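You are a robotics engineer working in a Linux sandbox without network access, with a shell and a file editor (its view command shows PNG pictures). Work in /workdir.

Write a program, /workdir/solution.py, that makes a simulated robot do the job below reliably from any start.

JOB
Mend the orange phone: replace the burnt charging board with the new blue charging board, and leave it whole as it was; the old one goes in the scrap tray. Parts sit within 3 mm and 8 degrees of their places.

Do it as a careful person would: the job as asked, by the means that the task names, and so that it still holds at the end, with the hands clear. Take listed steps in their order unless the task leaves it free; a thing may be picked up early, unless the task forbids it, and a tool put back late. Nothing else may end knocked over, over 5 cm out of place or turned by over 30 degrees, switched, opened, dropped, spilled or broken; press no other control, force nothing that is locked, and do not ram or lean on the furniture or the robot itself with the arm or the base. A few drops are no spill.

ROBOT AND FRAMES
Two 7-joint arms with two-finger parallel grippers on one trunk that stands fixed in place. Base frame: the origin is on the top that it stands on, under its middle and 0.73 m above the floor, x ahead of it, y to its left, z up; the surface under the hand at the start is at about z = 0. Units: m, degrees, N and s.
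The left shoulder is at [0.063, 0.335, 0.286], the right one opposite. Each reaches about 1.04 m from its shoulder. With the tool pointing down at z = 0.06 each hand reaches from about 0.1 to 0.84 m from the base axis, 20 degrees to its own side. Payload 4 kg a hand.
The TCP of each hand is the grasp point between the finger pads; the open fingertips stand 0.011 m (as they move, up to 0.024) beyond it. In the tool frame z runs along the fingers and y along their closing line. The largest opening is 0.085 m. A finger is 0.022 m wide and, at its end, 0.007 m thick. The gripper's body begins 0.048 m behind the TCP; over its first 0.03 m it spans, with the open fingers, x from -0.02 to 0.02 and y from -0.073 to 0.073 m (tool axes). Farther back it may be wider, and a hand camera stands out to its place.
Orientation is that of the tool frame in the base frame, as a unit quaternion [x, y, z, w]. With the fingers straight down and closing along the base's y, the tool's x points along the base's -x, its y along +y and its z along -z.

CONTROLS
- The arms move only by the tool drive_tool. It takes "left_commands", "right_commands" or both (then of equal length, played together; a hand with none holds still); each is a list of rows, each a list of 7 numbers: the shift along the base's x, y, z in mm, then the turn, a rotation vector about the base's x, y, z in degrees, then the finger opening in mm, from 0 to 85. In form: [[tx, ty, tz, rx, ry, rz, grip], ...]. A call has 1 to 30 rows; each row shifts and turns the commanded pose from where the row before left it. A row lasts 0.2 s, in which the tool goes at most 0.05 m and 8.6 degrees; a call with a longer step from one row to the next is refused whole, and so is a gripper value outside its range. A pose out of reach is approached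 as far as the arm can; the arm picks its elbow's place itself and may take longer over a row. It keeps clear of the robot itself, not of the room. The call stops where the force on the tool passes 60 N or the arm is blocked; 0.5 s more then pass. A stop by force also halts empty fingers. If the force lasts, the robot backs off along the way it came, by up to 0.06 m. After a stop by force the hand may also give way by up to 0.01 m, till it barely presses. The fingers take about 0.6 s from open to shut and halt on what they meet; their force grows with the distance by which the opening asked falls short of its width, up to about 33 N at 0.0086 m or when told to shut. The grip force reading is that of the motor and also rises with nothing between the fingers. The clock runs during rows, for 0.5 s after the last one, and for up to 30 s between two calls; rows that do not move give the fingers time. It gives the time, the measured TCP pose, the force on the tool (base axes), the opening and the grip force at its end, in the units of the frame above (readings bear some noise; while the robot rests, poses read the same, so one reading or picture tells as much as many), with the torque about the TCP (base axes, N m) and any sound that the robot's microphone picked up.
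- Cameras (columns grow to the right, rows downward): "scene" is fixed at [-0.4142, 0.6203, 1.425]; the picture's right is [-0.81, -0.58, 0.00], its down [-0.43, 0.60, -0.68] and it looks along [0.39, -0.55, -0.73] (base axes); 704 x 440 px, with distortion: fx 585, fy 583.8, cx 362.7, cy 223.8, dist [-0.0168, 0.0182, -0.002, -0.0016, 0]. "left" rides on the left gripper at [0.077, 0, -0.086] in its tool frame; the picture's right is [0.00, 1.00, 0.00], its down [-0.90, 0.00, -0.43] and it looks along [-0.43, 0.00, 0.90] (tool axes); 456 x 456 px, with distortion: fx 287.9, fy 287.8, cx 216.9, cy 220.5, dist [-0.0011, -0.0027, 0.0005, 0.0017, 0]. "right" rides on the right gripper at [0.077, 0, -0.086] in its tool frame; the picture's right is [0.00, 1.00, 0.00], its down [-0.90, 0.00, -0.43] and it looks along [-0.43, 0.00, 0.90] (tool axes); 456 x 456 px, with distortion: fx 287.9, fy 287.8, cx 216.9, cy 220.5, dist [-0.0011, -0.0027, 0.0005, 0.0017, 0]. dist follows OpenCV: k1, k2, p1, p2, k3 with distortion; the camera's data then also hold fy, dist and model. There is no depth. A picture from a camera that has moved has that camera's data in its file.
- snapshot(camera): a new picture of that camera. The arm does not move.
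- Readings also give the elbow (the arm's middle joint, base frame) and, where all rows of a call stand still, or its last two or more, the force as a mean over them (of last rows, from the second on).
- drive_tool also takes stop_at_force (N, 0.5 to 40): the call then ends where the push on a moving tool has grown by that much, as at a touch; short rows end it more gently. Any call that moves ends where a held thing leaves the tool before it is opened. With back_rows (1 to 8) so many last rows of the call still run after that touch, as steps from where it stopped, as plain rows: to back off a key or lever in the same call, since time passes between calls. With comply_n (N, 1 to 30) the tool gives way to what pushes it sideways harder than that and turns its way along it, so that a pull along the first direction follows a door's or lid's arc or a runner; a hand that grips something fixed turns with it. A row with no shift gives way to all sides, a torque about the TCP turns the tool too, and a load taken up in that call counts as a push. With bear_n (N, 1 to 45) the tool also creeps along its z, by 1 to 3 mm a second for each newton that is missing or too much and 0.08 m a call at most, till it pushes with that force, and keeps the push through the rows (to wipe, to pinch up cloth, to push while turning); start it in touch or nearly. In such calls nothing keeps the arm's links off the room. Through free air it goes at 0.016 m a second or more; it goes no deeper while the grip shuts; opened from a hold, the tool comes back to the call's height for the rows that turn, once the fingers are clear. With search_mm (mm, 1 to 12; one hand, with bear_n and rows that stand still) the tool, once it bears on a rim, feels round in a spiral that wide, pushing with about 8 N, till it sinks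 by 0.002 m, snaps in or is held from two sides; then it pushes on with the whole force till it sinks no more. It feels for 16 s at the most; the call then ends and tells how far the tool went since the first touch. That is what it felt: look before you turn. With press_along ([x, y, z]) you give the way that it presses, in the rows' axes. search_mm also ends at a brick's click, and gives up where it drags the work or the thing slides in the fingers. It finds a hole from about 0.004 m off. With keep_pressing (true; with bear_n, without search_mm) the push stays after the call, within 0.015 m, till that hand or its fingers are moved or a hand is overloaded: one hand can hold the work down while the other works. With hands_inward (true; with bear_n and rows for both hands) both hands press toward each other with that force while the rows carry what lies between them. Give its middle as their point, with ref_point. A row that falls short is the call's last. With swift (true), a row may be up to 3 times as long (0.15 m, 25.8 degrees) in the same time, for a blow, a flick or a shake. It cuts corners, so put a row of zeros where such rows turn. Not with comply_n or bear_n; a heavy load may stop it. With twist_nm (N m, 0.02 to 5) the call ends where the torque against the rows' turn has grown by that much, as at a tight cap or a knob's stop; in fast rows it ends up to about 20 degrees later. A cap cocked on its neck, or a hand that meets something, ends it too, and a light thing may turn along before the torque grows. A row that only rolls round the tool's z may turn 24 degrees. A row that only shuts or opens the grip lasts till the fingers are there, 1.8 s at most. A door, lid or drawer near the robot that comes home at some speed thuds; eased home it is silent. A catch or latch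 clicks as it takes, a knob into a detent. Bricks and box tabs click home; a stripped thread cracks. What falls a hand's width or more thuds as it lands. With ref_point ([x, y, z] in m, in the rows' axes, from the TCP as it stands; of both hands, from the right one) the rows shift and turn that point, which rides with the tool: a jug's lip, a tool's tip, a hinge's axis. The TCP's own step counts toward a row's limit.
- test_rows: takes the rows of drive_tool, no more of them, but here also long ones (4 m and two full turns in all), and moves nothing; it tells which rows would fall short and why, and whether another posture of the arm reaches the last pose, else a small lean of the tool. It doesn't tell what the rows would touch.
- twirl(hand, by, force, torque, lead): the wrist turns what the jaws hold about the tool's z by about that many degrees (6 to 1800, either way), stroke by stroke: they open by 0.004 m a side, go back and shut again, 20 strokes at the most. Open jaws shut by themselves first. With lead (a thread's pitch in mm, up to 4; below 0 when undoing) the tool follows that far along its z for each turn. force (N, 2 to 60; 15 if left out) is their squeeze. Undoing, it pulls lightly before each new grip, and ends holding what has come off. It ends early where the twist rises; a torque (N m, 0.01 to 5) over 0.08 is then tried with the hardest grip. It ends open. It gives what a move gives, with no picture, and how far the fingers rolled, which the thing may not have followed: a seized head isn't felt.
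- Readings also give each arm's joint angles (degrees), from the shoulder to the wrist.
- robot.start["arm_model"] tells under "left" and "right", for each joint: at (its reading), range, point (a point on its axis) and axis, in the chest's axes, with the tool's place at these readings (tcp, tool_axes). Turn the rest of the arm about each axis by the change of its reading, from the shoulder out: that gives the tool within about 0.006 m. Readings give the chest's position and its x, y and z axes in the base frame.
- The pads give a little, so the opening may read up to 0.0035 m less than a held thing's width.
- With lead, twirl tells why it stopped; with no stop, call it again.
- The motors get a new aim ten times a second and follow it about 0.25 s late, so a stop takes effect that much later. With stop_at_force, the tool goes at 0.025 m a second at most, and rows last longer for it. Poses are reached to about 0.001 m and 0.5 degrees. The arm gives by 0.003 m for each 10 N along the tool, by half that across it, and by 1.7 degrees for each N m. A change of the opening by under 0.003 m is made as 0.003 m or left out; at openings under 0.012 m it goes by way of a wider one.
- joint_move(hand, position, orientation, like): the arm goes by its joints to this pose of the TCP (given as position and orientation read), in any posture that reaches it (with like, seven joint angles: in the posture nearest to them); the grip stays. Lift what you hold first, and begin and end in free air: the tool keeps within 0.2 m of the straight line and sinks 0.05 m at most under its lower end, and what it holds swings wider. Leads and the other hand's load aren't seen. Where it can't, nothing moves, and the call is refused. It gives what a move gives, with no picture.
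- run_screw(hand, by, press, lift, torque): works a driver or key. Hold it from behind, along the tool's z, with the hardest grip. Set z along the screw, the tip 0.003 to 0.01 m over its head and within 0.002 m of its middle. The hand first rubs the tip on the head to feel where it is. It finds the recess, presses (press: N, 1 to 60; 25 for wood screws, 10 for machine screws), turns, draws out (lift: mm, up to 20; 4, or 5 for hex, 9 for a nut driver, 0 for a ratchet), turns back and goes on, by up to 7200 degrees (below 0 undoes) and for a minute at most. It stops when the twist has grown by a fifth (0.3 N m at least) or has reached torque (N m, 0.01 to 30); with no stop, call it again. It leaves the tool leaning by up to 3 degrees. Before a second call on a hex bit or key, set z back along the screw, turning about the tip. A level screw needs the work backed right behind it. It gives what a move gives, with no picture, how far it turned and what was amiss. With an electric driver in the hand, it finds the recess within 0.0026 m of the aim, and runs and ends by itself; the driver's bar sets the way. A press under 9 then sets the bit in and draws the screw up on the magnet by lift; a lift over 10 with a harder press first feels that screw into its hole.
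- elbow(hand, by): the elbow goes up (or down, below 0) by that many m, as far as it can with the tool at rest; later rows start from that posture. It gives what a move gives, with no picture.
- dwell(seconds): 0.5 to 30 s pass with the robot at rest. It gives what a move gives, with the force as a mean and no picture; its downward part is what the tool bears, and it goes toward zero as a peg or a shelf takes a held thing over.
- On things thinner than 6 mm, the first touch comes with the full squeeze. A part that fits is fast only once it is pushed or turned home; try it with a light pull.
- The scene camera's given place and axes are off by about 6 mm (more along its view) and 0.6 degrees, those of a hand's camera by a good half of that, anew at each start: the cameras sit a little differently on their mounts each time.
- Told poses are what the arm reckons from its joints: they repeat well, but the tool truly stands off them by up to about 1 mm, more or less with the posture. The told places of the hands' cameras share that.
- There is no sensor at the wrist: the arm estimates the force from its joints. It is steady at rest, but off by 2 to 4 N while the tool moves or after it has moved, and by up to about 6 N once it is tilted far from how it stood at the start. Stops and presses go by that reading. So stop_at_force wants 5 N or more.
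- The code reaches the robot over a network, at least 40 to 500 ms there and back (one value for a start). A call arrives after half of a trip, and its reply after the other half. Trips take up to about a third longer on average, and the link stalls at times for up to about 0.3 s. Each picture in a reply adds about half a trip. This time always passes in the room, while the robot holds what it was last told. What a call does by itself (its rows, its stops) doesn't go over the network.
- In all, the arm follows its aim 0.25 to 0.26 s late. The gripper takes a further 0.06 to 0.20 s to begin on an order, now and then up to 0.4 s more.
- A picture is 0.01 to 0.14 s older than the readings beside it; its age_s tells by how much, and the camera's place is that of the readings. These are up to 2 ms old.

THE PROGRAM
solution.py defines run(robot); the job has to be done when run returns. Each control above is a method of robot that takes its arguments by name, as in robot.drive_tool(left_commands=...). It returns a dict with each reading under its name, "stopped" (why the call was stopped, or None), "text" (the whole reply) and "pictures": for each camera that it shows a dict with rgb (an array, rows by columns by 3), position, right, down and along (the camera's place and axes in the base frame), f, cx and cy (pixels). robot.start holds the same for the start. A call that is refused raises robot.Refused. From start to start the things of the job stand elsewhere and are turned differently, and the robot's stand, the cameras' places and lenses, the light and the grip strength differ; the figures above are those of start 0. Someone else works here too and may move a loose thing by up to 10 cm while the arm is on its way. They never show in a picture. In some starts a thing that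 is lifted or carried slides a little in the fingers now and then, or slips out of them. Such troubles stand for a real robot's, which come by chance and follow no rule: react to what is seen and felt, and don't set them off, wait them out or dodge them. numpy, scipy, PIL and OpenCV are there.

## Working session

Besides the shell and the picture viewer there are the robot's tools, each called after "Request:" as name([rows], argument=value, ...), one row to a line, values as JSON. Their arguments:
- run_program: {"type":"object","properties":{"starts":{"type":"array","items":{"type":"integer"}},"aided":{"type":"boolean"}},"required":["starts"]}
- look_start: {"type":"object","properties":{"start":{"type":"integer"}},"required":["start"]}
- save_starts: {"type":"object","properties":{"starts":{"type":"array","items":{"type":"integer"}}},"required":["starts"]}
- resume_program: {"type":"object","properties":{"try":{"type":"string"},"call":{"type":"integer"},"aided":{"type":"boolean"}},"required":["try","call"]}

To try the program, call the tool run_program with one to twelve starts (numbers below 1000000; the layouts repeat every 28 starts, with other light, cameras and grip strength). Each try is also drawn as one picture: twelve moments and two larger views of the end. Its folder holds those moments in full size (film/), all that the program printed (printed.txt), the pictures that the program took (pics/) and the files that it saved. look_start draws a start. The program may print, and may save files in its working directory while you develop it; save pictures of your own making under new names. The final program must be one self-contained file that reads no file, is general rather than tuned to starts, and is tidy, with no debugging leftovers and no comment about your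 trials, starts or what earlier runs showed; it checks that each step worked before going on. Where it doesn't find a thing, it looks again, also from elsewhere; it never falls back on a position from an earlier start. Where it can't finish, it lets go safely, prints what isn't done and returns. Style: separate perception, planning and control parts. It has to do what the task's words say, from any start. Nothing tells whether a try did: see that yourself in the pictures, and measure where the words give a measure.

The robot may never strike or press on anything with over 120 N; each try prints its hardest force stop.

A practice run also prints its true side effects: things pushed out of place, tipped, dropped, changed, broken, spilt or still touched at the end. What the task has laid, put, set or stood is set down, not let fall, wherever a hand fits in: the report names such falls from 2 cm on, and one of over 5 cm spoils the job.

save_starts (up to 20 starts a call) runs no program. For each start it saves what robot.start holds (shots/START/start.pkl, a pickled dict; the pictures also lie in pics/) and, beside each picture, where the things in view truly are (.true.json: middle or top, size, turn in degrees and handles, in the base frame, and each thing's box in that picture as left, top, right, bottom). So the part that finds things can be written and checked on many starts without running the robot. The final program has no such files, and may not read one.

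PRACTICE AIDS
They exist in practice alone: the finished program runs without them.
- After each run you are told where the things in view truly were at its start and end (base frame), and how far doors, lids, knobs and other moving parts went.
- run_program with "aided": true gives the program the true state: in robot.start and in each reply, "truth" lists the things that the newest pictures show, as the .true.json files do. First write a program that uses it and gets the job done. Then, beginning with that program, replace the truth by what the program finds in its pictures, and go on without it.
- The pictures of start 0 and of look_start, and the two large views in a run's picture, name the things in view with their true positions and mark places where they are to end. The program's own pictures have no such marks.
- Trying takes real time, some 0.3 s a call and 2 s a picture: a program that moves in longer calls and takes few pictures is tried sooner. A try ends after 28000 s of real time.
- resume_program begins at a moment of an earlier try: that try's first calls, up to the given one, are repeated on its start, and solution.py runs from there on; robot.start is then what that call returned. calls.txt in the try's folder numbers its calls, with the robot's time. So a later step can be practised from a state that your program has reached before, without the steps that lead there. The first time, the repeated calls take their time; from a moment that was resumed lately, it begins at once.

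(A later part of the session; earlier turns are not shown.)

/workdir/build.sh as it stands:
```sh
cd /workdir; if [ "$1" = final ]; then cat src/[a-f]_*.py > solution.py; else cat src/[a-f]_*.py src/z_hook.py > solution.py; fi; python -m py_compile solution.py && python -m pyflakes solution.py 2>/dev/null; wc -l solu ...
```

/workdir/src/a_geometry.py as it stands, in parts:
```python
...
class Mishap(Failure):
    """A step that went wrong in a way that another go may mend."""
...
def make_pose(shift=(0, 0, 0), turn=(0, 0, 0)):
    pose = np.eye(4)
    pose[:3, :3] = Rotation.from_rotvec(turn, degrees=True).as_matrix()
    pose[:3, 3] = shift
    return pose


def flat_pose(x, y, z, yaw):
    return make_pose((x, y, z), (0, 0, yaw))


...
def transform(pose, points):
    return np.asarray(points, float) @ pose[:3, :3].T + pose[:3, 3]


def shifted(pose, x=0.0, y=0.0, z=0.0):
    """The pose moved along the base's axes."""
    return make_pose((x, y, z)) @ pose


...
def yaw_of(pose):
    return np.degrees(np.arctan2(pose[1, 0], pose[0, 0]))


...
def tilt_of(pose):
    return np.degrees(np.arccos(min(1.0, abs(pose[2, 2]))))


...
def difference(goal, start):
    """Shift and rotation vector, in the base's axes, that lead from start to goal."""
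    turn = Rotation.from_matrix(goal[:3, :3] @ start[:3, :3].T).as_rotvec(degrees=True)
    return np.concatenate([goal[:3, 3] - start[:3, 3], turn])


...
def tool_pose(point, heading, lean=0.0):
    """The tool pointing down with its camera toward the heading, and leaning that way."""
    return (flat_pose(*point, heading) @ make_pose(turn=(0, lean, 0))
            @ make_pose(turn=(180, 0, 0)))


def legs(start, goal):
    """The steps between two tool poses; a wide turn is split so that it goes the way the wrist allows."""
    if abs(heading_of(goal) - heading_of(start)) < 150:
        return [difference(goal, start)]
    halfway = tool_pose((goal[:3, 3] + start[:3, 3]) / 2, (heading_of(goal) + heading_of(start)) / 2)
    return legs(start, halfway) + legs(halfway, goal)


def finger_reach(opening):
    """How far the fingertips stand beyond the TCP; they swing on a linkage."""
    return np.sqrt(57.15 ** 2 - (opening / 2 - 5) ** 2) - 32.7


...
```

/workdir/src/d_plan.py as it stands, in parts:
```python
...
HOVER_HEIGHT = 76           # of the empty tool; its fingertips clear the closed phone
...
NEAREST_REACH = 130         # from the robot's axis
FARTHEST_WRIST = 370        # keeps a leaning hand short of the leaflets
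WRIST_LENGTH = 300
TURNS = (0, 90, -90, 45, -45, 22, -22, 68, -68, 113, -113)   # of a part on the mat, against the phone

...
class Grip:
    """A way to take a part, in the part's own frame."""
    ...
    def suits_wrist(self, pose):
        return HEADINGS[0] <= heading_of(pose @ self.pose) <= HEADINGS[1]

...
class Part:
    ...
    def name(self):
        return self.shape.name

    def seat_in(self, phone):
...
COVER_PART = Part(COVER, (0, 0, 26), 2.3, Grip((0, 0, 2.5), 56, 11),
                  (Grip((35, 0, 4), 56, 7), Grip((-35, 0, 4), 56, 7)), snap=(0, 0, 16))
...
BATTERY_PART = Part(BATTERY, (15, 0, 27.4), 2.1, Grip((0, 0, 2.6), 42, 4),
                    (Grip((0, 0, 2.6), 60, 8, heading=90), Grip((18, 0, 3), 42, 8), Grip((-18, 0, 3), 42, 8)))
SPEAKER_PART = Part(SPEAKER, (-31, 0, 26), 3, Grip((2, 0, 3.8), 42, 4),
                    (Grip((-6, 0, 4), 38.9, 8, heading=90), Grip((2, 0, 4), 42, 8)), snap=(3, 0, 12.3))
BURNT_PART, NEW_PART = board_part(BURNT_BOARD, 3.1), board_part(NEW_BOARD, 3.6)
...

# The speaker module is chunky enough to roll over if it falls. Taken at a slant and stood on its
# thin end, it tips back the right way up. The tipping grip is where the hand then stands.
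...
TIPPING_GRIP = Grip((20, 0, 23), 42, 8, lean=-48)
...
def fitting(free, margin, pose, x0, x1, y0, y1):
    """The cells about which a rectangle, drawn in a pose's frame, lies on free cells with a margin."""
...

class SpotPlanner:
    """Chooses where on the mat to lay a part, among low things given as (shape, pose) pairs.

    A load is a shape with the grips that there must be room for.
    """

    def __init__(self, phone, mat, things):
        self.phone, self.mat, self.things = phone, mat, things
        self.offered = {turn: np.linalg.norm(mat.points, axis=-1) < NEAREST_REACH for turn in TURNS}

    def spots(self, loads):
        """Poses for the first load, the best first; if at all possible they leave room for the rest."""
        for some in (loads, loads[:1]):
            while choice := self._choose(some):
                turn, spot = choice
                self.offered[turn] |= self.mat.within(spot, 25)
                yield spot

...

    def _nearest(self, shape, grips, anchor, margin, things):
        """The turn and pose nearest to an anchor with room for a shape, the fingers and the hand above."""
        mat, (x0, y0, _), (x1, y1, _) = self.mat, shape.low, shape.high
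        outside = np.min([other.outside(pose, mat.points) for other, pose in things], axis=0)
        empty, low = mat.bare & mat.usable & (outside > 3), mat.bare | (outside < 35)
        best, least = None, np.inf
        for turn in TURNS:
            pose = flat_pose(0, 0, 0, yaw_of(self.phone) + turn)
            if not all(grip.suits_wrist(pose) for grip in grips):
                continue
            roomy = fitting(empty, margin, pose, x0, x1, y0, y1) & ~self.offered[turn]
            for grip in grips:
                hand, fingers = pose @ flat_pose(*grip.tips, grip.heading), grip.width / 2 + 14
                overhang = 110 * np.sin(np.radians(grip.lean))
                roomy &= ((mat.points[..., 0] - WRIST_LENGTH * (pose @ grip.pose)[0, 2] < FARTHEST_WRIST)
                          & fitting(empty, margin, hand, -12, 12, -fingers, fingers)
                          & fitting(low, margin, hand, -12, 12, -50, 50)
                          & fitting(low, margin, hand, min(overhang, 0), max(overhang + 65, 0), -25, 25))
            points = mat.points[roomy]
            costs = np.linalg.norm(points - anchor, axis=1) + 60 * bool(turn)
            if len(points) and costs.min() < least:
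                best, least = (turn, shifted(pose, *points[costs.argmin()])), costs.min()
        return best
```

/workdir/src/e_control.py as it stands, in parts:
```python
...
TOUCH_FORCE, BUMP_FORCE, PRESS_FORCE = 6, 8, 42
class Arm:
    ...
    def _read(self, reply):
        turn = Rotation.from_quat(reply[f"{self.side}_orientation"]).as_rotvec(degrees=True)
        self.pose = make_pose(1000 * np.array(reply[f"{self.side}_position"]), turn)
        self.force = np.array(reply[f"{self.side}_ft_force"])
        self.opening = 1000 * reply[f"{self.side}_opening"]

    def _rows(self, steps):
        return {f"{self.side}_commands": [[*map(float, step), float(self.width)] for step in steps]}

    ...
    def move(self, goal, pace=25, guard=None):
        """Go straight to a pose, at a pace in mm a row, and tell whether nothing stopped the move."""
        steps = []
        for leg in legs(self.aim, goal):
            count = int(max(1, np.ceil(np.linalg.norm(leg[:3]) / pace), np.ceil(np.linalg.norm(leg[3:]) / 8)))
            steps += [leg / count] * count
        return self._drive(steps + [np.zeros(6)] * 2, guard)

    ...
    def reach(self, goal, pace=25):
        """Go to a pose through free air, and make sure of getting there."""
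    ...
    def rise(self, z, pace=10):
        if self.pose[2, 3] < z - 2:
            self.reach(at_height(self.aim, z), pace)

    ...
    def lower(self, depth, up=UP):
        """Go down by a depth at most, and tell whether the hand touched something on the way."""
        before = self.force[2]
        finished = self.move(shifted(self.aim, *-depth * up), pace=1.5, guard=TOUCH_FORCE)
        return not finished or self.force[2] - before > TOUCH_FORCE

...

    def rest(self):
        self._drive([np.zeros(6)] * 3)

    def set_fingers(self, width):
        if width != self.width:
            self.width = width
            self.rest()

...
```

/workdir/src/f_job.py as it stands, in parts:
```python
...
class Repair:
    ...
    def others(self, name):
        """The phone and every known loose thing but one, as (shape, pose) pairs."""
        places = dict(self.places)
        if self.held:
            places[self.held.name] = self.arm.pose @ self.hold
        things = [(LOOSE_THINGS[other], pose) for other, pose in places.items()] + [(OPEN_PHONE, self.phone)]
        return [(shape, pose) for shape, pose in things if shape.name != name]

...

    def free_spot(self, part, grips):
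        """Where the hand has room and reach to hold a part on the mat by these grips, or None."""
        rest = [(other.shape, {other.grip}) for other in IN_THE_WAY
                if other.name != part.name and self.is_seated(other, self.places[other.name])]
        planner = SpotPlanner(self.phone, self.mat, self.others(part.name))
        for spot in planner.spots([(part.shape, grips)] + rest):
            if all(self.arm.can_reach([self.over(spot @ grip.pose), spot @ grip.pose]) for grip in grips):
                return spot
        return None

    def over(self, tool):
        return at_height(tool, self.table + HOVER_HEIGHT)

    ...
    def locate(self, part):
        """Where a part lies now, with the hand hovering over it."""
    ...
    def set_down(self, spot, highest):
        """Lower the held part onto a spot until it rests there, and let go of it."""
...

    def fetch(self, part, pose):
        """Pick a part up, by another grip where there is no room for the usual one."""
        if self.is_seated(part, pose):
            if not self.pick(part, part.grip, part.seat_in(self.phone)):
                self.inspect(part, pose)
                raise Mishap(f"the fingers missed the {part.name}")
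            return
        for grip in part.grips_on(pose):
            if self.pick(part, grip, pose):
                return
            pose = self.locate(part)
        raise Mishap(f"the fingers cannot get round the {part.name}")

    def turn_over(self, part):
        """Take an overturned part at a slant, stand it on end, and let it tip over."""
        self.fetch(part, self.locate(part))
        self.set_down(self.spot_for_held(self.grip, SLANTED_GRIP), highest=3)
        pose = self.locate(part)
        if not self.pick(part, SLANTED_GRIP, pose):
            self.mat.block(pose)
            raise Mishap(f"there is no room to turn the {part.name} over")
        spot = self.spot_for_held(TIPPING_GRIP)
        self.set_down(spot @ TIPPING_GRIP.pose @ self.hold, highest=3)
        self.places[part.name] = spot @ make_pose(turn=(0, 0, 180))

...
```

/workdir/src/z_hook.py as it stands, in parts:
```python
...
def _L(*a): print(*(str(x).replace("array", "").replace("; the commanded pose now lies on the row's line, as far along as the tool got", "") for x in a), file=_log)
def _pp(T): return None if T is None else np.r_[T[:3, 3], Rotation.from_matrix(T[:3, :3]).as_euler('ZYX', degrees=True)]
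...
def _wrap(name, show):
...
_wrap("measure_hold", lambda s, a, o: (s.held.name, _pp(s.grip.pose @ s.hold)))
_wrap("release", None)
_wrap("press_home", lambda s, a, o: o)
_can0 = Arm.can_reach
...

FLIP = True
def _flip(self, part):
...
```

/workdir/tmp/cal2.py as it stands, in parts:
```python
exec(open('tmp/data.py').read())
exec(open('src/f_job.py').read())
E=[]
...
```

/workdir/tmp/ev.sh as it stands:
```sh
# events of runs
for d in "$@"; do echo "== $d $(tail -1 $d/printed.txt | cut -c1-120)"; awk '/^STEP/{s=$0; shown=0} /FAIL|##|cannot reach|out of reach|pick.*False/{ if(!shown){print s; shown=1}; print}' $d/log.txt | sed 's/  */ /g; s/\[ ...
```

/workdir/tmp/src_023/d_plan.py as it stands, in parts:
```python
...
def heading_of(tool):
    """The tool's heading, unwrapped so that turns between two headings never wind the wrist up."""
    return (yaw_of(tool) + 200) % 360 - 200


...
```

```bash
cd /workdir && awk '/STEP put_in speaker/{f=1} f' runs/031_start78/log.txt | grep -v "VIEW\|merit\|cannot r\|inspect/move\|survey\|search_view\|None" | sed 's/put_in\///; s/locate_upright\///; s/  */ /g; s/\[ /[/g; s/ module//g; s/left hand out of reach, approached as far as the arm can//; s/, .seat.*//' | cut -c1-150 | awk '/125.43/{n++} n>=2' | sed -n 12,62p
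```

```text
 281 t676 turn_over/pick/set_fingers/rest p[127.2 -77.1 25.6] h-68.0 F[1.8 0.3 2. ] o42.0 
 282 t680 turn_over/pick/lift/carry/move p[127.6 -77. 73. ] h-68.0 F[1.2 0. 1.4] o42.0 
 >> pick ('speaker', True, (-3, 0, 7.7), 0)
 >> free_spot ('speaker', ([188.43, -70.82, -0.43, 113.19, 0. , 0. ]))
 288 t699 turn_over/set_down/carry/move p[187.2 -66.4 85.8] h113.3 F[2.4 -0.3 1.5] o42.0 
 289 t706 turn_over/set_down/lower/move p[187.1 -66.5 40.7] h113.3 F[2. -0.2 2.7] o42.0 
 290 t707 turn_over/set_down/lower/move p[187.1 -66.6 38.1] h113.1 F[1.4 0. 3. ] o42.0 stopped in row 5 F 
 291 t709 turn_over/set_down/release/set_fingers/rest p[187.2 -66.6 38.1] h113.1 F[1.6 -0.4 2.1] o50.3 
 292 t711 turn_over/set_down/release/rise/reach/move p[187. -66.4 75.8] h113.1 F[1.4 1.1 0.6] o50.3 
 >> inspect ('speaker', ([198.12, -83.05, -0.32, -73.42, 0.01, -0. ])
 297 t723 fetch/pick/move p[199.2 -85.4 75.7] h-73.3 F[-0.6 0. 0.7] o46.4 
 298 t726 fetch/pick/descend/move p[199.5 -84.9 43.1] h-73.3 F[0.4 -0.9 0.9] o46.4 
 299 t727 fetch/pick/descend/move p[199.1 -85.3 39.3] h-73.3 F[0.1 0.2 3.3] o46.4 
 300 t728 fetch/pick/lower/move p[199.5 -85.3 39.3] h-73.3 F[-1.3 -0.7 3. ] o46.4 stopped in row 4 F 
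 >> pick ('speaker', False, (2, 0, 3.8), 0)
 301 t730 fetch/locate/inspect/rise/reach/move p[198.8 -85.8 75.2] h-73.3 F[0.3 -0.4 -0.9] o46.4 
 >> inspect ('speaker', ([198.19, -82.75, -0.4 , -73.33, -0. , 0. ])
 306 t737 fetch/pick/move p[196.2 -77.6 75.2] h16.4 F[-1. -0.8 0.4] o47.3 
 307 t740 fetch/pick/descend/move p[195.6 -77.5 42.3] h16.4 F[-1.6 -1.1 0.1] o47.3 
 308 t741 fetch/pick/descend/move p[196.1 -77.2 38.8] h16.7 F[-0.1 -0.3 -0.1] o47.3 
 309 t744 fetch/pick/lower/move p[196.3 -77.1 28.6] h16.7 F[-0.1 -0.5 2.7] o47.3 stopped in row 9 F 
 310 t745 fetch/pick/set_fingers/rest p[196.2 -77.6 29.8] h16.7 F[0.8 -0.6 3.1] o39.3 
 311 t748 fetch/pick/lift/carry/move p[196.4 -77.7 66.2] h16.7 F[-0.4 -0.2 -1.1] o18.4 stopped in row 14 (left hand): the held thing left the tool; th
 312 t750 fetch/pick/lift/carry/check_hold/rest p[196.4 -77.6 66.1] h16.7 F[-0.1 0. -1. ] o0.0 
 !! FAIL pick the speaker slipped out of the fingers
 313 t751 locate/inspect/rise/reach/move p[197. -77.6 75.2] h16.7 F[0.4 -0.3 -0.1] o0.0 
 >> inspect ('speaker', ([196.01, -85.04, -0.45, -80.9 , 0.02, -0. ])
 318 t757 fetch/pick/move p[195.6 -86.3 75.8] h-80.7 F[0.3 0.1 0.5] o46.1 
 319 t760 fetch/pick/descend/move p[195.6 -86.8 43.2] h-80.7 F[-0.8 -0.8 1. ] o46.1 
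 320 t762 fetch/pick/descend/move p[196.6 -87.2 39.2] h-80.8 F[-0.1 -1.4 2.9] o46.1 
 321 t763 fetch/pick/lower/move p[196.9 -87.2 39. ] h-80.7 F[-0.9 -1.2 3.5] o46.1 stopped in row 4 F 
 >> pick ('speaker', False, (2, 0, 3.8), 0)
 322 t765 fetch/locate/inspect/rise/reach/move p[196.7 -86.5 74.5] h-81.2 F[-0.1 0. -1.6] o46.1 
 >> inspect ('speaker', ([195.83, -84.85, -0.53, -80.9 , -0. , -0. ])
 327 t771 fetch/pick/move p[194.8 -77.8 74.4] h8.8 F[-1.7 -1.1 0.9] o46.7 
 328 t774 fetch/pick/descend/move p[194.5 -77.7 42.3] h8.8 F[0.7 -0.5 0.4] o46.7 
 329 t776 fetch/pick/descend/move p[195.2 -79. 37.6] h8.8 F[0.3 -0.8 1.2] o46.7 
 330 t778 fetch/pick/lower/move p[195.4 -79.5 31.1] h8.8 F[-0.2 -0.3 1. ] o46.7 stopped in row 8 F 
 >> pick ('speaker', False, (-6, 0, 4), 90)
 331 t780 fetch/locate/inspect/rise/reach/move p[195.1 -78.9 75.5] h8.8 F[-0.4 -1.5 -1.7] o46.7 
 >> inspect ('speaker', ([196.18, -84.89, -0.42, -80.97, 0.02, -0. ])
 336 t787 fetch/pick/move p[196.8 -86.6 75.5] h-80.8 F[0. -0.2 0.7] o50.0 
 337 t790 fetch/pick/descend/move p[197.1 -86.5 43.3] h-80.8 F[-0.1 -0.7 1.4] o50.0 
 338 t791 fetch/pick/descend/move p[196.3 -87.1 38.5] h-80.8 F[0.8 -0.2 2. ] o50.0 
 339 t792 fetch/pick/lower/move p[195.9 -87.1 38.4] h-80.8 F[-0.5 -0.1 1.4] o50.0 stopped in row 4 F 
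 >> pick ('speaker', False, (2, 0, 4), 0)
 340 t794 fetch/locate/inspect/rise/reach/move p[196. -86.9 75.6] h-80.8 F[-0.2 -0.3 -1.8] o50.0 
 >> inspect ('speaker', ([196.12, -85.07, -0.44, -80.88, 0.02, -0.01])
 345 t803 fetch/pick/move p[196.5 -87. 75.2] h98.8 F[-1.4 -1.6 -0.3] o46.1 
 346 t806 fetch/pick/descend/move p[197.3 -86.6 42.8] h98.8 F[0.5 -1.4 0. ] o46.1 
 347 t807 fetch/pick/descend/move p[196.4 -87.2 39.3] h99.3 F[-0.3 -0.3 2.5] o46.1 
```

```bash
cd /workdir && python - <<'E'
p='src/d_plan.py'; s=open(p).read()
def rep(old,new,cnt=1):
    global s
    assert s.count(old)==cnt,(old,s.count(old)); s=s.replace(old,new)
rep('''FARTHEST_WRIST = 370        # keeps a leaning hand short of the leaflets
WRIST_LENGTH = 300
''','''FARTHEST_REACH = 395        # keeps the camera and the wrist short of the leaflets
CLUTTER_HEIGHT = 80         # of what else stands about the mat
''')
rep('''# The speaker module is chunky''','''# Where the hand bulges, in the tool frame: knuckles, body, camera and wrist.
BULGES = [(0, 40, -25), (0, -40, -25), (-20, 0, -48), (-40, 0, -100), (90, 0, -86), (45, 0, -300), (-45, 0, -300)]

# The speaker module is chunky''')
a=s.index('    def _nearest(')
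s=s[:a]+'''    def _nearest(self, shape, grips, anchor, margin, things):
        """The turn and pose nearest to an anchor with room for a shape, the fingers and the hand above."""
        points, (x0, y0, _), (x1, y1, _) = self.mat.points, shape.low, shape.high
        empty, low = self._room(things)
        best, least = None, np.inf
        for turn in TURNS:
            pose = flat_pose(0, 0, 0, yaw_of(self.phone) + turn)
            if not all(grip.suits_wrist(pose) for grip in grips):
                continue
            roomy = fitting(empty, margin, pose, x0, x1, y0, y1) & ~self.offered[turn]
            for grip in grips:
                hand, fingers = pose @ flat_pose(*grip.tips, grip.heading), grip.width / 2 + 14
                roomy &= fitting(empty, margin, hand, -12, 12, -fingers, fingers)
                for x, y, z in transform(pose @ grip.pose, BULGES):
                    roomy &= points[..., 0] + x < FARTHEST_REACH
                    if z < CLUTTER_HEIGHT and roomy.any():
                        roomy &= fitting(low, margin, make_pose((x, y, 0)), -8, 8, -8, 8)
            costs = np.linalg.norm(points[roomy] - anchor, axis=1) + 60 * bool(turn)
            if roomy.any() and costs.min() < least:
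                best, least = (turn, shifted(pose, *points[roomy][costs.argmin()])), costs.min()
        return best

    def _room(self, things):
        """Where the mat is empty, and where nothing tall stands."""
        mat = self.mat
        outside = np.min([shape.outside(pose, mat.points) for shape, pose in things], axis=0)
        return mat.bare & mat.usable & (outside > 3), mat.bare | (outside < 35)

    def way_out(self, shape, pose):
        """The short shift that leaves a hemmed-in shape with the most room round it."""
        crowded = self.mat.points[~self._room(self.things)[0]]
        shifts = [transform(flat_pose(0, 0, 0, yaw), (20, 0, 0)) for yaw in range(0, 360, 30)]
        return min(shifts, key=lambda shift: np.clip(15 - shape.outside(pose, crowded - shift), 0, None).sum())


'''
rep('''class SpotPlanner:
    """Chooses where on the mat to lay a part''','''class MatPlanner:
    """Chooses where on the mat to lay a part''')
open(p,'w').write(s)

p='src/f_job.py'; s=open(p).read()
rep('''        planner = SpotPlanner(self.phone, self.mat, self.others(part.name))
        for spot in planner.spots(''','''        for spot in self.planner(part).spots(''')
rep('''    def free_spot(''','''    def planner(self, part):
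        return MatPlanner(self.phone, self.mat, self.others(part.name))

    def free_spot(''')
rep('''self.set_down(spot @ TIPPING_GRIP.pose @ self.hold, highest=3)''','''self.set_down(spot @ TIPPING_GRIP.pose @ self.hold, highest=8)''')
rep('''    def fetch(self''','''    def draw_clear(self, part, pose):
        """Slide a hemmed-in part over the mat, with the closed fingers resting on it."""
        arm, shift = self.arm, self.planner(part).way_out(part.shape, pose)
        top = transform(pose, (*part.grip.tips[:2], part.shape.face)) + (0, 0, finger_reach(0))
        arm.rise(self.table + HOVER_HEIGHT)
        arm.set_fingers(0)
        arm.reach(self.over(tool_pose(top, heading_of(arm.aim))))
        if arm.lower(arm.pose[2, 3] - top[2] + 5):
            arm.slide(shift)
        self.places[part.name] = shifted(pose, *shift)

    def fetch(self''')
open(p,'w').write(s)

p='src/e_control.py'; s=open(p).read()
rep('''    def rest(self):''','''    def slide(self, shift):
        """Move sideways while bearing lightly on what the fingers touch."""
        steps = [np.zeros(6)] * 3 + [np.pad(shift, (0, 3)) / 10] * 10 + [np.zeros(6)] * 2
        self._read(self.robot.drive_tool(**self._rows(steps), bear_n=TOUCH_FORCE))
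        self.aim = self.pose

    def rest(self):''')
open(p,'w').write(s)

p='src/z_hook.py'; s=open(p).read()
rep('FLIP = True','FLIP, DRAG = False, True')
rep('''    return s
Repair.steps''','''    if DRAG: s[5:] = [("drag", _drag.__get__(self), (p,)) for p in (SPEAKER_PART, BATTERY_PART, COVER_PART, SPEAKER_PART)]
    return s
def _drag(self, part):
    pose = self.locate(part); self.draw_clear(part, pose); want = self.places[part.name]
    now = self.locate(part); _L("  ## DRAG", part.name, _pp(want) - _pp(pose), _pp(now) - _pp(pose))
Repair.steps''')
open(p,'w').write(s)
E
sh build.sh
```

```text
1478 solution.py
```

Request:
run_program(starts=[80], aided=true)

```text
start 80: the program ran to its end; ended at 276 s after 150 calls; force stops 0; side effects: none; picture: runs/032_start80/film.png
truly, at the start (base frame, m): new blue charging board middle [0.252, -0.172, 0.018], turned -97.0 degrees; orange back cover middle [0.195, -0.275, 0.034], turned -90.0 degrees; scrap top [0.127, -0.156, 0.004], turned 97.0 degrees; leaflet middle [0.512, -0.154, 0.133], turned -98.0 degrees; leaflet middle [0.464, -0.73, 0.133], turned -90.0 degrees; green round cell middle [0.242, -0.584, 0.037], turned -90.0 degrees; green round cell middle [0.242, -0.54, 0.037], turned -90.0 degrees; green round cell middle [0.242, -0.496, 0.037], turned -90.0 degrees; green round cell middle [0.198, -0.584, 0.037], turned -90.0 degrees; green round cell middle [0.198, -0.54, 0.037], turned -90.0 degrees; brass nozzle middle [0.42, 0.13, 0.019], turned -90.0 degrees; green round cell middle [0.198, -0.496, 0.037], turned -90.0 degrees; wooden cell block middle [0.22, -0.54, 0.008], turned -90.0 degrees; perforated heat guard middle [0.42, 0.215, 0.016], turned -90.0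 degrees; steel barrel middle [0.24, 0.085, 0.037], turned -90.0 degrees; leaflet middle [0.584, 0.34, 0.133], turned -90.0 degrees
truly, at the end (base frame, m): new blue charging board middle [0.252, -0.172, 0.018], turned -97.0 degrees; thick battery pack middle [0.318, -0.213, 0.005], turned -45.0 degrees; speaker module middle [0.327, -0.101, 0.006], turned -180.0 degrees; orange back cover middle [0.21, -0.048, 0.008], turned -90.0 degrees; burnt charging board middle [0.147, -0.275, 0.03], turned -90.0 degrees; scrap top [0.127, -0.156, 0.004], turned 97.0 degrees; white rest block middle [0.252, -0.172, 0.007], turned -97.0 degrees; leaflet middle [0.512, -0.154, 0.133], turned -98.0 degrees; steel barrel middle [0.24, 0.085, 0.037], turned -90.0 degrees; scrap tray middle [0.127, -0.156, 0.009], turned 97.0 degrees; knurled ring nut middle [0.33, 0.145, 0.014], turned -90.0 degrees; brass nozzle middle [0.42, 0.13, 0.019], turned -90.0 degrees; green round cell middle [0.242, -0.584, 0.037], turned -90.0 degrees; green round cell middle [0.242, -0.54, 0.037], turned -90.0 degrees; green round cell middle [0.198, -0.584, 0.037], turned -90.0 degrees; green round cell middle [0.198, -0.54, 0.037], turned -90.0 degrees
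The phone is mended.
```

```bash
cd /workdir && grep -E "DRAG|draw_clear/(lower|slide)" runs/032_start80/log.txt | sed 's/  */ /g; s/\[ /[/g' | cut -c1-250
```

```text
 98 t184 _drag/draw_clear/lower/move p[303.4 -114.2 36.2] h-89.8 F[-0.8 1.1 0.4] o0.0 stopped in row 30 F 
 99 t188 _drag/draw_clear/slide p[322.4 -116. 36.3] h-89.8 F[-4. 0.4 5.9] o0.0 
 ## DRAG speaker module [20. 0. 0. 0. 0. 0.] [15.53 -1.88 -0.12 0.07 -0.01 -0. ]
 112 t211 _drag/draw_clear/lower/move p[319.1 -194.7 33.8] h45.3 F[-1. 1. 4.1] o0.0 
 113 t212 _drag/draw_clear/lower/move p[319.3 -195.1 33.7] h45.3 F[-1.6 2.3 9. ] o0.0 
 114 t216 _drag/draw_clear/slide p[319.8 -214.6 33.9] h45.3 F[-0.8 3.3 6.4] o0.0 
 ## DRAG battery [0. -20. 0. 0. 0. 0.] [0.69 -19.98 -0.04 0.06 0.03 0.01]
 127 t237 _drag/draw_clear/lower/move p[202.1 -61.4 39.9] h0.5 F[-0.4 0.4 1.7] o0.0 stopped in row 29 F 
 128 t241 _drag/draw_clear/slide p[211.6 -45.4 39.7] h0.5 F[-2.4 -2.3 6.4] o0.0 
 ## DRAG back cover [10. 17.32 0. 0. 0. 0. ] [8.09 12.76 -0.31 0.26 0.09 0.02]
 142 t263 _drag/draw_clear/lower/move p[319.1 -115.4 36.2] h-89.5 F[-0.7 0.8 0. ] o0.0 stopped in row 28 F 
 143 t267 _drag/draw_clear/slide p[328.9 -100.9 36.2] h-89.7 F[-2.2 -2.9 6.4] o0.0 
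 ## DRAG speaker module [10. 17.32 0. 0. 0. 0. ] [9.09 13.23 0.12 -0.06 0. -0. ]
```

```bash
cd /workdir && grep -E "^    2(2[0-9]|3[0-9]|4[0-4]) " runs/030_start74/log.txt | sed 's/put_in\///; s/locate_upright\///; s/  */ /g; s/\[ /[/g; s/ module//g; s/left hand out of reach, approached as far as the arm can//; s/F\[[^]]*\]//' | cut -c1-190; grep -l "out of reach" runs/02[3-6]*/log.txt runs/03*/log.txt
```

```text
 220 t492 turn_over/pick/lower/move p[183.8 -122.8 25.7] h-89.8  o52.4 
 221 t494 turn_over/pick/set_fingers/rest p[183.9 -122.8 25.7] h-90.0  o42.1 
 222 t498 turn_over/pick/lift/carry/move p[183.5 -122.7 70.3] h-90.0  o42.1 
 225 t503 turn_over/set_down/carry/move p[181.9 -95.6 80.2] h0.0  o42.1 
 226 t510 turn_over/set_down/lower/move p[182.2 -95.5 35.3] h-0.2  o42.1 
 227 t511 turn_over/set_down/lower/move p[181.9 -95.5 35.2] h-0.0  o42.1 stopped in row 4 F 
 228 t512 turn_over/set_down/release/set_fingers/rest p[181.9 -95.5 35.2] h0.4  o52.4 
 229 t515 turn_over/set_down/release/rise/reach/move p[181.7 -95.3 75.7] h0.6  o52.4 
 230 t516 locate/inspect/move p[182.1 -91.6 77.4] h-12.9  o67.5 [": row 2 (row 2: the arm would meet the robot's body; short by 0.002 m and 6.0 degrees)"]
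 232 t519 locate/inspect/move p[182.1 -91.8 77.5] h-12.9  o67.5 [": row 1 (row 1: the arm would meet the robot's body; short by 0.001 m and 8.0 degrees)"]
 234 t520 fetch/pick/move p[182.1 -91.8 77.5] h-12.9  o47.5 [": row 1 (row 1: the arm would meet the robot's body; short by 0.001 m and 8.0 degrees)"]
 235 t522 fetch/locate/inspect/move p[182.1 -91.8 77.4] h-12.9  o67.5 [": row 1 (row 1: the arm would meet the robot's body; short by 0.003 m and 8.0 degrees)"]
 237 t523 fetch/locate/inspect/move p[182.1 -91.8 77.4] h-12.9  o67.5 [": row 1 (row 1: the arm would meet the robot's body; short by 0.001 m and 8.0 degrees)"]
 239 t525 fetch/pick/move p[163.2 -96.3 76.3] h-0.1  o46.4 
 240 t528 fetch/pick/descend/move p[163.7 -96. 43.8] h-0.1  o46.4 
 241 t529 fetch/pick/descend/move p[163. -96.8 39. ] h-0.1  o46.4 
 242 t532 fetch/pick/lower/move p[163.3 -96.2 26.2] h-0.1  o46.4 
 243 t533 fetch/pick/set_fingers/rest p[163.3 -96.3 26.2] h-0.1  o42.1 
 244 t538 fetch/pick/lift/carry/move p[163.4 -96.3 74.2] h-0.1  o42.1 
runs/023_start51/log.txt
runs/025_start57/log.txt
runs/026_start51/log.txt
runs/030_start72/log.txt
runs/030_start74/log.txt
runs/031_start75/log.txt
```

```bash
cd /workdir && python - <<'E'
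def rep(old,new,cnt=1):
    global s
    assert s.count(old)==cnt,(old,s.count(old)); s=s.replace(old,new)
p='src/a_geometry.py'; s=open(p).read()
a=s.index('def legs('); b=s.index('def finger_reach')
s=s[:a]+'''def legs(start, goal):
    """The steps between two tool poses. The hand turns far only upright, and the way the wrist allows."""
    poses, turn = [start, goal], heading_of(goal) - heading_of(start)
    if abs(turn) > (20 if max(tilt_of(start), tilt_of(goal)) > 20 else 150):
        height = max(start[2, 3], goal[2, 3])
        poses[1:1] = [tool_pose((*(start + share * (goal - start))[:2, 3], height), heading_of(start) + share * turn)
                      for share in (0, 0.5, 1)]
    return [difference(end, beginning) for beginning, end in zip(poses, poses[1:])]


'''+s[b:]
open(p,'w').write(s)
p='src/d_plan.py'; s=open(p).read()
rep('''(Grip((-6, 0, 4), 38.9, 8, heading=90), Grip((2, 0, 4), 42, 8)), snap''','''(Grip((2, 0, 4), 42, 8), Grip((12, 0, 4), 42, 6), Grip((-8, 0, 4), 42, 6)), snap''')
open(p,'w').write(s)
p='src/f_job.py'; s=open(p).read()
rep('''            pose = self.locate(part)
        raise Mishap(f"the fingers cannot''','''            pose = self.locate(part)
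            if pose[2, 3] < self.table + 12:
                self.draw_clear(part, pose)
                pose = self.locate(part)
        raise Mishap(f"the fingers cannot''')
rep('''        arm.reach(self.over(tool_pose(top, heading_of(arm.aim))))
        if arm.lower(arm.pose[2, 3] - top[2] + 5):
            arm.slide(shift)
        self.places[part.name] = shifted(pose, *shift)
''','''        if arm.move(self.over(tool_pose(top, heading_of(arm.aim)))) and arm.lower(arm.pose[2, 3] - top[2] + 5):
            arm.slide(shift)
            self.places[part.name] = shifted(pose, *shift)
''')
open(p,'w').write(s)
p='src/z_hook.py'; s=open(p).read()
rep('FLIP, DRAG = False, True','FLIP, DRAG = True, False')
rep('''_wrap("release", None)''','''_wrap("release", None)
_wrap("draw_clear", lambda s, a, o: ("## DRAG", a[0].name, _pp(a[1]), _pp(s.places[a[0].name])[:2]))''')
open(p,'w').write(s)
E
sh build.sh
```

```text
1483 solution.py
```

Request:
run_program(starts=[71,76,78,81,82,83], aided=true)

```text
start 71: the program ran to its end; ended at 997 s after 351 calls; force stops 0; side effects: none; picture: runs/033_start71/film.png
truly, at the start (base frame, m): new blue charging board middle [0.242, -0.174, 0.018], turned -95.0 degrees; orange back cover middle [0.195, -0.275, 0.034], turned -90.0 degrees; scrap top [0.113, -0.168, 0.004], turned 4.0 degrees; leaflet middle [0.428, -0.127, 0.133], turned -84.0 degrees; green round cell middle [0.242, -0.496, 0.037], turned -90.0 degrees; green round cell middle [0.242, -0.54, 0.037], turned -90.0 degrees; green round cell middle [0.198, -0.496, 0.037], turned -90.0 degrees; green round cell middle [0.242, -0.584, 0.037], turned -90.0 degrees; green round cell middle [0.198, -0.54, 0.037], turned -90.0 degrees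; green round cell middle [0.198, -0.584, 0.037], turned -90.0 degrees; wooden cell block middle [0.22, -0.54, 0.008], turned -90.0 degrees; leaflet middle [0.464, -0.73, 0.133], turned -90.0 degrees; brass nozzle middle [0.42, 0.13, 0.019], turned -90.0 degrees; steel barrel middle [0.24, 0.085, 0.037], turned -90.0 degrees; white rest block middle [0.242, -0.174, 0.007], turned -95.0 degrees; knurled ring nut middle [0.33, 0.145, 0.014], turned -90.0 degrees
truly, at the end (base frame, m): orange back cover middle [0.195, -0.275, 0.034], turned -90.0 degrees; burnt charging board middle [0.115, -0.169, 0.008], turned -90.0 degrees; scrap top [0.113, -0.168, 0.004], turned 4.0 degrees; white rest block middle [0.242, -0.174, 0.007], turned -95.0 degrees; scrap tray middle [0.113, -0.168, 0.009], turned 4.0 degrees; green round cell middle [0.198, -0.496, 0.037], turned -90.0 degrees; green round cell middle [0.242, -0.496, 0.037], turned -90.0 degrees; yellow cell spacer middle [0.065, -0.48, 0.011], turned -90.0 degrees; leaflet middle [0.441, -0.125, 0.133], turned -87.0 degrees; green round cell middle [0.198, -0.54, 0.037], turned -90.0 degrees; green round cell middle [0.242, -0.54, 0.037], turned -90.0 degrees; wooden cell block middle [0.22, -0.54, 0.008], turned -90.0 degrees; green round cell middle [0.198, -0.584, 0.037], turned -90.0 degrees; green round cell middle [0.242, -0.584, 0.037], turned -90.0 degrees; leaflet middle [0.464, -0.73, 0.133], turned -90.0 degrees; black bottom cap middle [0.065, -0.595, 0.009], turned -90.0 degrees
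Trying again: the speaker module is nowhere to be seen.
The phone is mended.

start 76: the program ran to its end; ended at 865 s after 363 calls; force stops 0; side effects: none; picture: runs/033_start76/film.png
truly, at the start (base frame, m): new blue charging board middle [0.228, -0.14, 0.018], turned -74.0 degrees; orange back cover middle [0.195, -0.275, 0.034], turned -90.0 degrees; scrap top [0.322, -0.159, 0.004], turned -104.0 degrees; leaflet middle [0.541, -0.162, 0.133], turned -90.0 degrees; green round cell middle [0.242, -0.496, 0.037], turned -90.0 degrees; steel barrel middle [0.24, 0.085, 0.037], turned -90.0 degrees; scrap tray middle [0.322, -0.159, 0.009], turned -104.0 degrees; green round cell middle [0.242, -0.54, 0.037], turned -90.0 degrees; brass nozzle middle [0.42, 0.13, 0.019], turned -90.0 degrees; knurled ring nut middle [0.33, 0.145, 0.014], turned -90.0 degrees; green round cell middle [0.242, -0.584, 0.037], turned -90.0 degrees; white rest block middle [0.228, -0.14, 0.007], turned -74.0 degrees; green round cell middle [0.198, -0.496, 0.037], turned -90.0 degrees; leaflet middle [0.464, -0.73, 0.133], turned -90.0 degrees; green round cell middle [0.198, -0.54, 0.037], turned -90.0 degrees; mica sleeve middle [0.24, 0.155, 0.025], turned -90.0 degrees
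truly, at the end (base frame, m): orange back cover middle [0.195, -0.275, 0.034], turned -90.0 degrees; burnt charging board middle [0.323, -0.161, 0.008], turned -90.0 degrees; scrap top [0.322, -0.159, 0.004], turned -104.0 degrees; white rest block middle [0.229, -0.139, 0.007], turned -73.0 degrees; scrap tray middle [0.322, -0.159, 0.009], turned -104.0 degrees; green round cell middle [0.198, -0.496, 0.037], turned -90.0 degrees; green round cell middle [0.242, -0.496, 0.037], turned -90.0 degrees; yellow cell spacer middle [0.065, -0.48, 0.011], turned -90.0 degrees; green round cell middle [0.198, -0.54, 0.037], turned -90.0 degrees; green round cell middle [0.242, -0.54, 0.037], turned -90.0 degrees; wooden cell block middle [0.22, -0.54, 0.008], turned -90.0 degrees; green round cell middle [0.198, -0.584, 0.037], turned -90.0 degrees; green round cell middle [0.242, -0.584, 0.037], turned -90.0 degrees; leaflet middle [0.541, -0.162, 0.133], turned -90.0 degrees; leaflet middle [0.464, -0.73, 0.133], turned -90.0 degrees; black bottom cap middle [0.065, -0.595, 0.009], turned -90.0 degrees
Trying again: the speaker module slipped out of the fingers.
Trying again: the battery slipped out of the fingers.
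The phone is mended.

start 78: the program ran to its end; ended at 825 s after 337 calls; force stops 0; side effects: none; picture: runs/033_start78/film.png
truly, at the start (base frame, m): new blue charging board middle [0.228, -0.171, 0.018], turned -101.0 degrees; orange back cover middle [0.195, -0.275, 0.034], turned -90.0 degrees; scrap top [0.265, -0.065, 0.004], turned -90.0 degrees; green round cell middle [0.242, -0.496, 0.037], turned -90.0 degrees; leaflet middle [0.448, -0.136, 0.133], turned -83.0 degrees; green round cell middle [0.242, -0.54, 0.037], turned -90.0 degrees; green round cell middle [0.242, -0.584, 0.037], turned -90.0 degrees; green round cell middle [0.198, -0.496, 0.037], turned -90.0 degrees; wooden cell block middle [0.22, -0.54, 0.008], turned -90.0 degrees; leaflet middle [0.464, -0.73, 0.133], turned -90.0 degrees; steel barrel middle [0.24, 0.085, 0.037], turned -90.0 degrees; brass nozzle middle [0.42, 0.13, 0.019], turned -90.0 degrees; scrap tray middle [0.265, -0.065, 0.009], turned -90.0 degrees; knurled ring nut middle [0.33, 0.145, 0.014], turned -90.0 degrees; mica sleeve middle [0.24, 0.155, 0.025], turned -90.0 degrees; perforated heat guard middle [0.42, 0.215, 0.016], turned -90.0 degrees
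truly, at the end (base frame, m): orange back cover middle [0.195, -0.275, 0.034], turned -90.0 degrees; burnt charging board middle [0.265, -0.066, 0.008], turned -90.0 degrees; scrap top [0.265, -0.065, 0.004], turned -90.0 degrees; white rest block middle [0.228, -0.171, 0.007], turned -101.0 degrees; green round cell middle [0.198, -0.496, 0.037], turned -90.0 degrees; green round cell middle [0.242, -0.496, 0.037], turned -90.0 degrees; scrap tray middle [0.265, -0.065, 0.009], turned -90.0 degrees; yellow cell spacer middle [0.065, -0.48, 0.011], turned -90.0 degrees; leaflet middle [0.448, -0.136, 0.133], turned -83.0 degrees; green round cell middle [0.198, -0.54, 0.037], turned -90.0 degrees; green round cell middle [0.242, -0.54, 0.037], turned -90.0 degrees; wooden cell block middle [0.22, -0.54, 0.008], turned -90.0 degrees; green round cell middle [0.198, -0.584, 0.037], turned -90.0 degrees; green round cell middle [0.242, -0.584, 0.037], turned -90.0 degrees; leaflet middle [0.464, -0.73, 0.133], turned -90.0 degrees; black bottom cap middle [0.065, -0.595, 0.009], turned -90.0 degrees
Trying again: the speaker module is nowhere to be seen.
The phone is mended.

start 81: the program ran to its end; ended at 770 s after 345 calls; force stops 0; side effects: none; picture: runs/033_start81/film.png
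truly, at the start (base frame, m): new blue charging board middle [0.246, -0.132, 0.018], turned -73.0 degrees; orange back cover middle [0.195, -0.275, 0.034], turned -90.0 degrees; scrap top [0.126, -0.172, 0.004], turned 14.0 degrees; leaflet middle [0.514, -0.129, 0.133], turned -103.0 degrees; leaflet middle [0.464, -0.73, 0.133], turned -90.0 degrees; steel barrel middle [0.24, 0.085, 0.037], turned -90.0 degrees; brass nozzle middle [0.42, 0.13, 0.019], turned -90.0 degrees; knurled ring nut middle [0.33, 0.145, 0.014], turned -90.0 degrees; white rest block middle [0.246, -0.132, 0.007], turned -73.0 degrees; mica sleeve middle [0.24, 0.155, 0.025], turned -90.0 degrees; green round cell middle [0.242, -0.584, 0.037], turned -90.0 degrees; green round cell middle [0.242, -0.54, 0.037], turned -90.0 degrees; perforated heat guard middle [0.42, 0.215, 0.016], turned -90.0 degrees; green round cell middle [0.242, -0.496, 0.037], turned -90.0 degrees; orange insulating ring middle [0.33, 0.225, 0.004], turned -90.0 degrees; green round cell middle [0.198, -0.584, 0.037], turned -90.0 degrees
truly, at the end (base frame, m): orange back cover middle [0.195, -0.275, 0.034], turned -90.0 degrees; burnt charging board middle [0.127, -0.173, 0.008], turned -90.0 degrees; scrap top [0.126, -0.172, 0.004], turned 14.0 degrees; scrap tray middle [0.126, -0.172, 0.009], turned 14.0 degrees; white rest block middle [0.246, -0.132, 0.007], turned -72.0 degrees; green round cell middle [0.198, -0.496, 0.037], turned -90.0 degrees; green round cell middle [0.242, -0.496, 0.037], turned -90.0 degrees; yellow cell spacer middle [0.065, -0.48, 0.011], turned -90.0 degrees; green round cell middle [0.198, -0.54, 0.037], turned -90.0 degrees; green round cell middle [0.242, -0.54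, 0.037], turned -90.0 degrees; wooden cell block middle [0.22, -0.54, 0.008], turned -90.0 degrees; green round cell middle [0.198, -0.584, 0.037], turned -90.0 degrees; green round cell middle [0.242, -0.584, 0.037], turned -90.0 degrees; leaflet middle [0.514, -0.129, 0.133], turned -103.0 degrees; leaflet middle [0.464, -0.73, 0.133], turned -90.0 degrees; black bottom cap middle [0.065, -0.595, 0.009], turned -90.0 degrees
Trying again: the speaker module needs a fresh grip.
Trying again: the speaker module needs a fresh grip.
The phone is mended.

start 82: the program ran to its end; ended at 784 s after 368 calls; force stops 0; side effects: none; picture: runs/033_start82/film.png
truly, at the start (base frame, m): new blue charging board middle [0.248, -0.178, 0.018], turned -88.0 degrees; orange back cover middle [0.195, -0.275, 0.034], turned -90.0 degrees; scrap top [0.265, -0.065, 0.004], turned -90.0 degrees; leaflet middle [0.531, -0.138, 0.133], turned -77.0 degrees; green round cell middle [0.242, -0.496, 0.037], turned -90.0 degrees; green round cell middle [0.242, -0.54, 0.037], turned -90.0 degrees; scrap tray middle [0.265, -0.065, 0.009], turned -90.0 degrees; green round cell middle [0.242, -0.584, 0.037], turned -90.0 degrees; green round cell middle [0.198, -0.496, 0.037], turned -90.0 degrees; green round cell middle [0.198, -0.54, 0.037], turned -90.0 degrees; green round cell middle [0.198, -0.584, 0.037], turned -90.0 degrees; wooden cell block middle [0.22, -0.54, 0.008], turned -90.0 degrees; steel barrel middle [0.24, 0.085, 0.037], turned -90.0 degrees; white rest block middle [0.248, -0.178, 0.007], turned -88.0 degrees; brass nozzle middle [0.42, 0.13, 0.019], turned -90.0 degrees; knurled ring nut middle [0.33, 0.145, 0.014], turned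 -90.0 degrees
truly, at the end (base frame, m): orange back cover middle [0.195, -0.275, 0.034], turned -90.0 degrees; burnt charging board middle [0.265, -0.066, 0.008], turned -90.0 degrees; scrap top [0.265, -0.065, 0.004], turned -90.0 degrees; white rest block middle [0.248, -0.178, 0.007], turned -88.0 degrees; green round cell middle [0.198, -0.496, 0.037], turned -90.0 degrees; green round cell middle [0.242, -0.496, 0.037], turned -90.0 degrees; scrap tray middle [0.265, -0.065, 0.009], turned -90.0 degrees; yellow cell spacer middle [0.065, -0.48, 0.011], turned -90.0 degrees; green round cell middle [0.198, -0.54, 0.037], turned -90.0 degrees; green round cell middle [0.242, -0.54, 0.037], turned -90.0 degrees; wooden cell block middle [0.22, -0.54, 0.008], turned -90.0 degrees; green round cell middle [0.198, -0.584, 0.037], turned -90.0 degrees; green round cell middle [0.242, -0.584, 0.037], turned -90.0 degrees; leaflet middle [0.531, -0.138, 0.133], turned -77.0 degrees; leaflet middle [0.464, -0.73, 0.133], turned -90.0 degrees; black bottom cap middle [0.065, -0.595, 0.009], turned -90.0 degrees
Trying again: the speaker module needs a fresh grip.
Trying again: the speaker module needs a fresh grip.
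The phone is mended.

start 83: the program ran to its end; ended at 720 s after 342 calls; force stops 0; side effects: none; picture: runs/033_start83/film.png
truly, at the start (base frame, m): new blue charging board middle [0.252, -0.181, 0.018], turned -92.0 degrees; orange back cover middle [0.195, -0.275, 0.034], turned -90.0 degrees; scrap top [0.265, -0.065, 0.004], turned -90.0 degrees; leaflet middle [0.451, -0.17, 0.133], turned -96.0 degrees; leaflet middle [0.464, -0.73, 0.133], turned -90.0 degrees; green round cell middle [0.242, -0.496, 0.037], turned -90.0 degrees; green round cell middle [0.242, -0.54, 0.037], turned -90.0 degrees; green round cell middle [0.242, -0.584, 0.037], turned -90.0 degrees; green round cell middle [0.198, -0.496, 0.037], turned -90.0 degrees; green round cell middle [0.198, -0.54, 0.037], turned -90.0 degrees; green round cell middle [0.198, -0.584, 0.037], turned -90.0 degrees; wooden cell block middle [0.22, -0.54, 0.008], turned -90.0 degrees; scrap tray middle [0.265, -0.065, 0.009], turned -90.0 degrees; steel barrel middle [0.24, 0.085, 0.037], turned -90.0 degrees; white rest block middle [0.252, -0.181, 0.007], turned -92.0 degrees; brass nozzle middle [0.42, 0.13, 0.019], turned -90.0 degrees
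truly, at the end (base frame, m): orange back cover middle [0.195, -0.275, 0.034], turned -90.0 degrees; white rest block middle [0.252, -0.181, 0.007], turned -92.0 degrees; green round cell middle [0.198, -0.496, 0.037], turned -90.0 degrees; green round cell middle [0.242, -0.496, 0.037], turned -90.0 degrees; scrap tray middle [0.266, -0.065, 0.009], turned -90.0 degrees; leaflet middle [0.451, -0.17, 0.133], turned -96.0 degrees; yellow cell spacer middle [0.065, -0.48, 0.011], turned -90.0 degrees; green round cell middle [0.198, -0.54, 0.037], turned -90.0 degrees; green round cell middle [0.242, -0.54, 0.037], turned -90.0 degrees; wooden cell block middle [0.22, -0.54, 0.008], turned -90.0 degrees; green round cell middle [0.198, -0.584, 0.037], turned -90.0 degrees; green round cell middle [0.242, -0.584, 0.037], turned -90.0 degrees; leaflet middle [0.464, -0.73, 0.133], turned -90.0 degrees; black bottom cap middle [0.065, -0.595, 0.009], turned -90.0 degrees
Trying again: the speaker module needs a fresh grip.
The phone is mended.
```

```bash
cd /workdir && N=14 W=130 sh tmp/ev.sh runs/033_*
```

```text
== runs/033_start71 The phone is mended.
STEP _flip speaker
 cannot reach x1
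 ## FLIPPED
STEP put_in speaker
 >> pick ('speaker', False, (2, 0, 3.8), 180)
 >> draw_clear ('## DRAG', 'speaker', ([257.08, -46.13, 0.3 , -157.41, -22.08, 1.1 ]), ([274.4 , -36.13]))
 >> pick ('speaker', False, (2, 0, 4), 180)
 !! FAIL put_in the speaker is nowhere to be seen
== runs/033_start76 The phone is mended.
STEP _flip speaker
 ## FLIPPED
STEP put_in battery
 !! FAIL put_in the battery slipped out of the fingers
== runs/033_start78 The phone is mended.
STEP _flip speaker
 cannot reach x1
 ## FLIPPED
STEP put_in speaker
 187 t434 put_in/fetch/pick/descend/move p[156.5 -196.5 50.8] h90.1 F[0. -1. 3.5] o46.1 ['row 8 (row 8: the arm would meet the oth
 >> pick ('speaker', False, (2, 0, 3.8), 0)
 !! FAIL put_in the speaker is nowhere to be seen
 cannot reach x1
== runs/033_start81 The phone is mended.
STEP _flip speaker
 ## FLIPPED
STEP put_in speaker
 !! FAIL put_in the speaker needs a fresh grip
 !! FAIL put_in the speaker needs a fresh grip
== runs/033_start82 The phone is mended.
STEP _flip speaker
 ## FLIPPED
STEP put_in speaker
 !! FAIL put_in the speaker needs a fresh grip
 cannot reach x3
 >> pick ('speaker', False, (2, 0, 3.8), 180)
 >> draw_clear ('## DRAG', 'speaker', ([301.45, -218.28, 0.4 , 175.96, 0.01, 0. ]), ([311.45, -200.96]))
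 !! FAIL put_in the speaker needs a fresh grip
== runs/033_start83 The phone is mended.
STEP _flip speaker
 ## FLIPPED
STEP put_in speaker
 cannot reach x1
 >> pick ('speaker', False, (2, 0, 3.8), 0)
 >> draw_clear ('## DRAG', 'speaker', ([192.84, -80.39, -0.48, -66.51, 0. , -0.01]), ([175.52, -70.39]))
 !! FAIL put_in the speaker needs a fresh grip
```

```bash
cd /workdir && for s in 71 78; do awk '/STEP put_in speaker/{f=1} f' runs/033_start$s/log.txt | grep -v "inspect/move\|survey/move\|pick/\|rise" | sed 's/put_in\///; s/locate_upright\///; s/  */ /g; s/\[ /[/g; s/ module//g; s/, .seat.*//' | cut -c1-110 | head -16; done; awk '/STEP _flip/{f=1} f' runs/033_start71/log.txt | grep -E "p\[(2[89]|3)[0-9.]+ " | grep -v "inspect\|set_fingers" | sed 's/put_in\///; s/locate_upright\///; s/  */ /g; s/\[ /[/g; s/ module//g' | cut -c1-130 | head -24
```

```text
STEP put_in speaker
 VIEW 39 call 170 locate/inspect
 merit 0.48 0.95 search_view
 >> search_view ('speaker', None)
 >> inspect ('speaker', None
 VIEW 40 call 172 locate/find/survey
 merit 0.60 0.95 search_view
 >> search_view ('speaker', None)
 VIEW 41 call 174 locate/find/survey
 merit 0.66 1.00 search_view
 >> search_view ('speaker', ([256.69, -45.27, 3.94, -156.64, -3.3 , -2.92]))
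 VIEW 42 call 176 locate/inspect
 merit 0.66 1.00 search_view
 >> search_view ('speaker', ([257.83, -45.66, 1.1 , -156.94, -20.78, 6.68]))
 VIEW 43 call 178 locate/inspect
 merit 0.72 1.00 inspect
STEP put_in speaker
 VIEW 39 call 171 locate/inspect
 merit 0.63 0.91 search_view
 >> search_view ('speaker', None)
 >> inspect ('speaker', None
 VIEW 40 call 173 locate/find/survey
 merit 0.59 0.95 search_view
 >> search_view ('speaker', None)
 VIEW 41 call 175 locate/find/survey
 merit 0.62 1.00 search_view
 >> search_view ('speaker', None)
 VIEW 42 call 177 locate/find/survey
 merit 0.67 1.00 search_view
 >> search_view ('speaker', ([154.92, -185.49, 2.85, 91.28, -6.85, 18.66]))
 VIEW 43 call 179 locate/inspect
 merit 0.61 0.91 search_view
 201 t539 fetch/pick/move p[280.5 -32.5 73.2] h22.6 F[0. -0.6 0.9] o49.9 
 202 t541 fetch/pick/descend/move p[282.9 -31.7 63.6] h22.7 F[-1.1 -0.6 1.7] o49.9 stopped in row 5 F 
```

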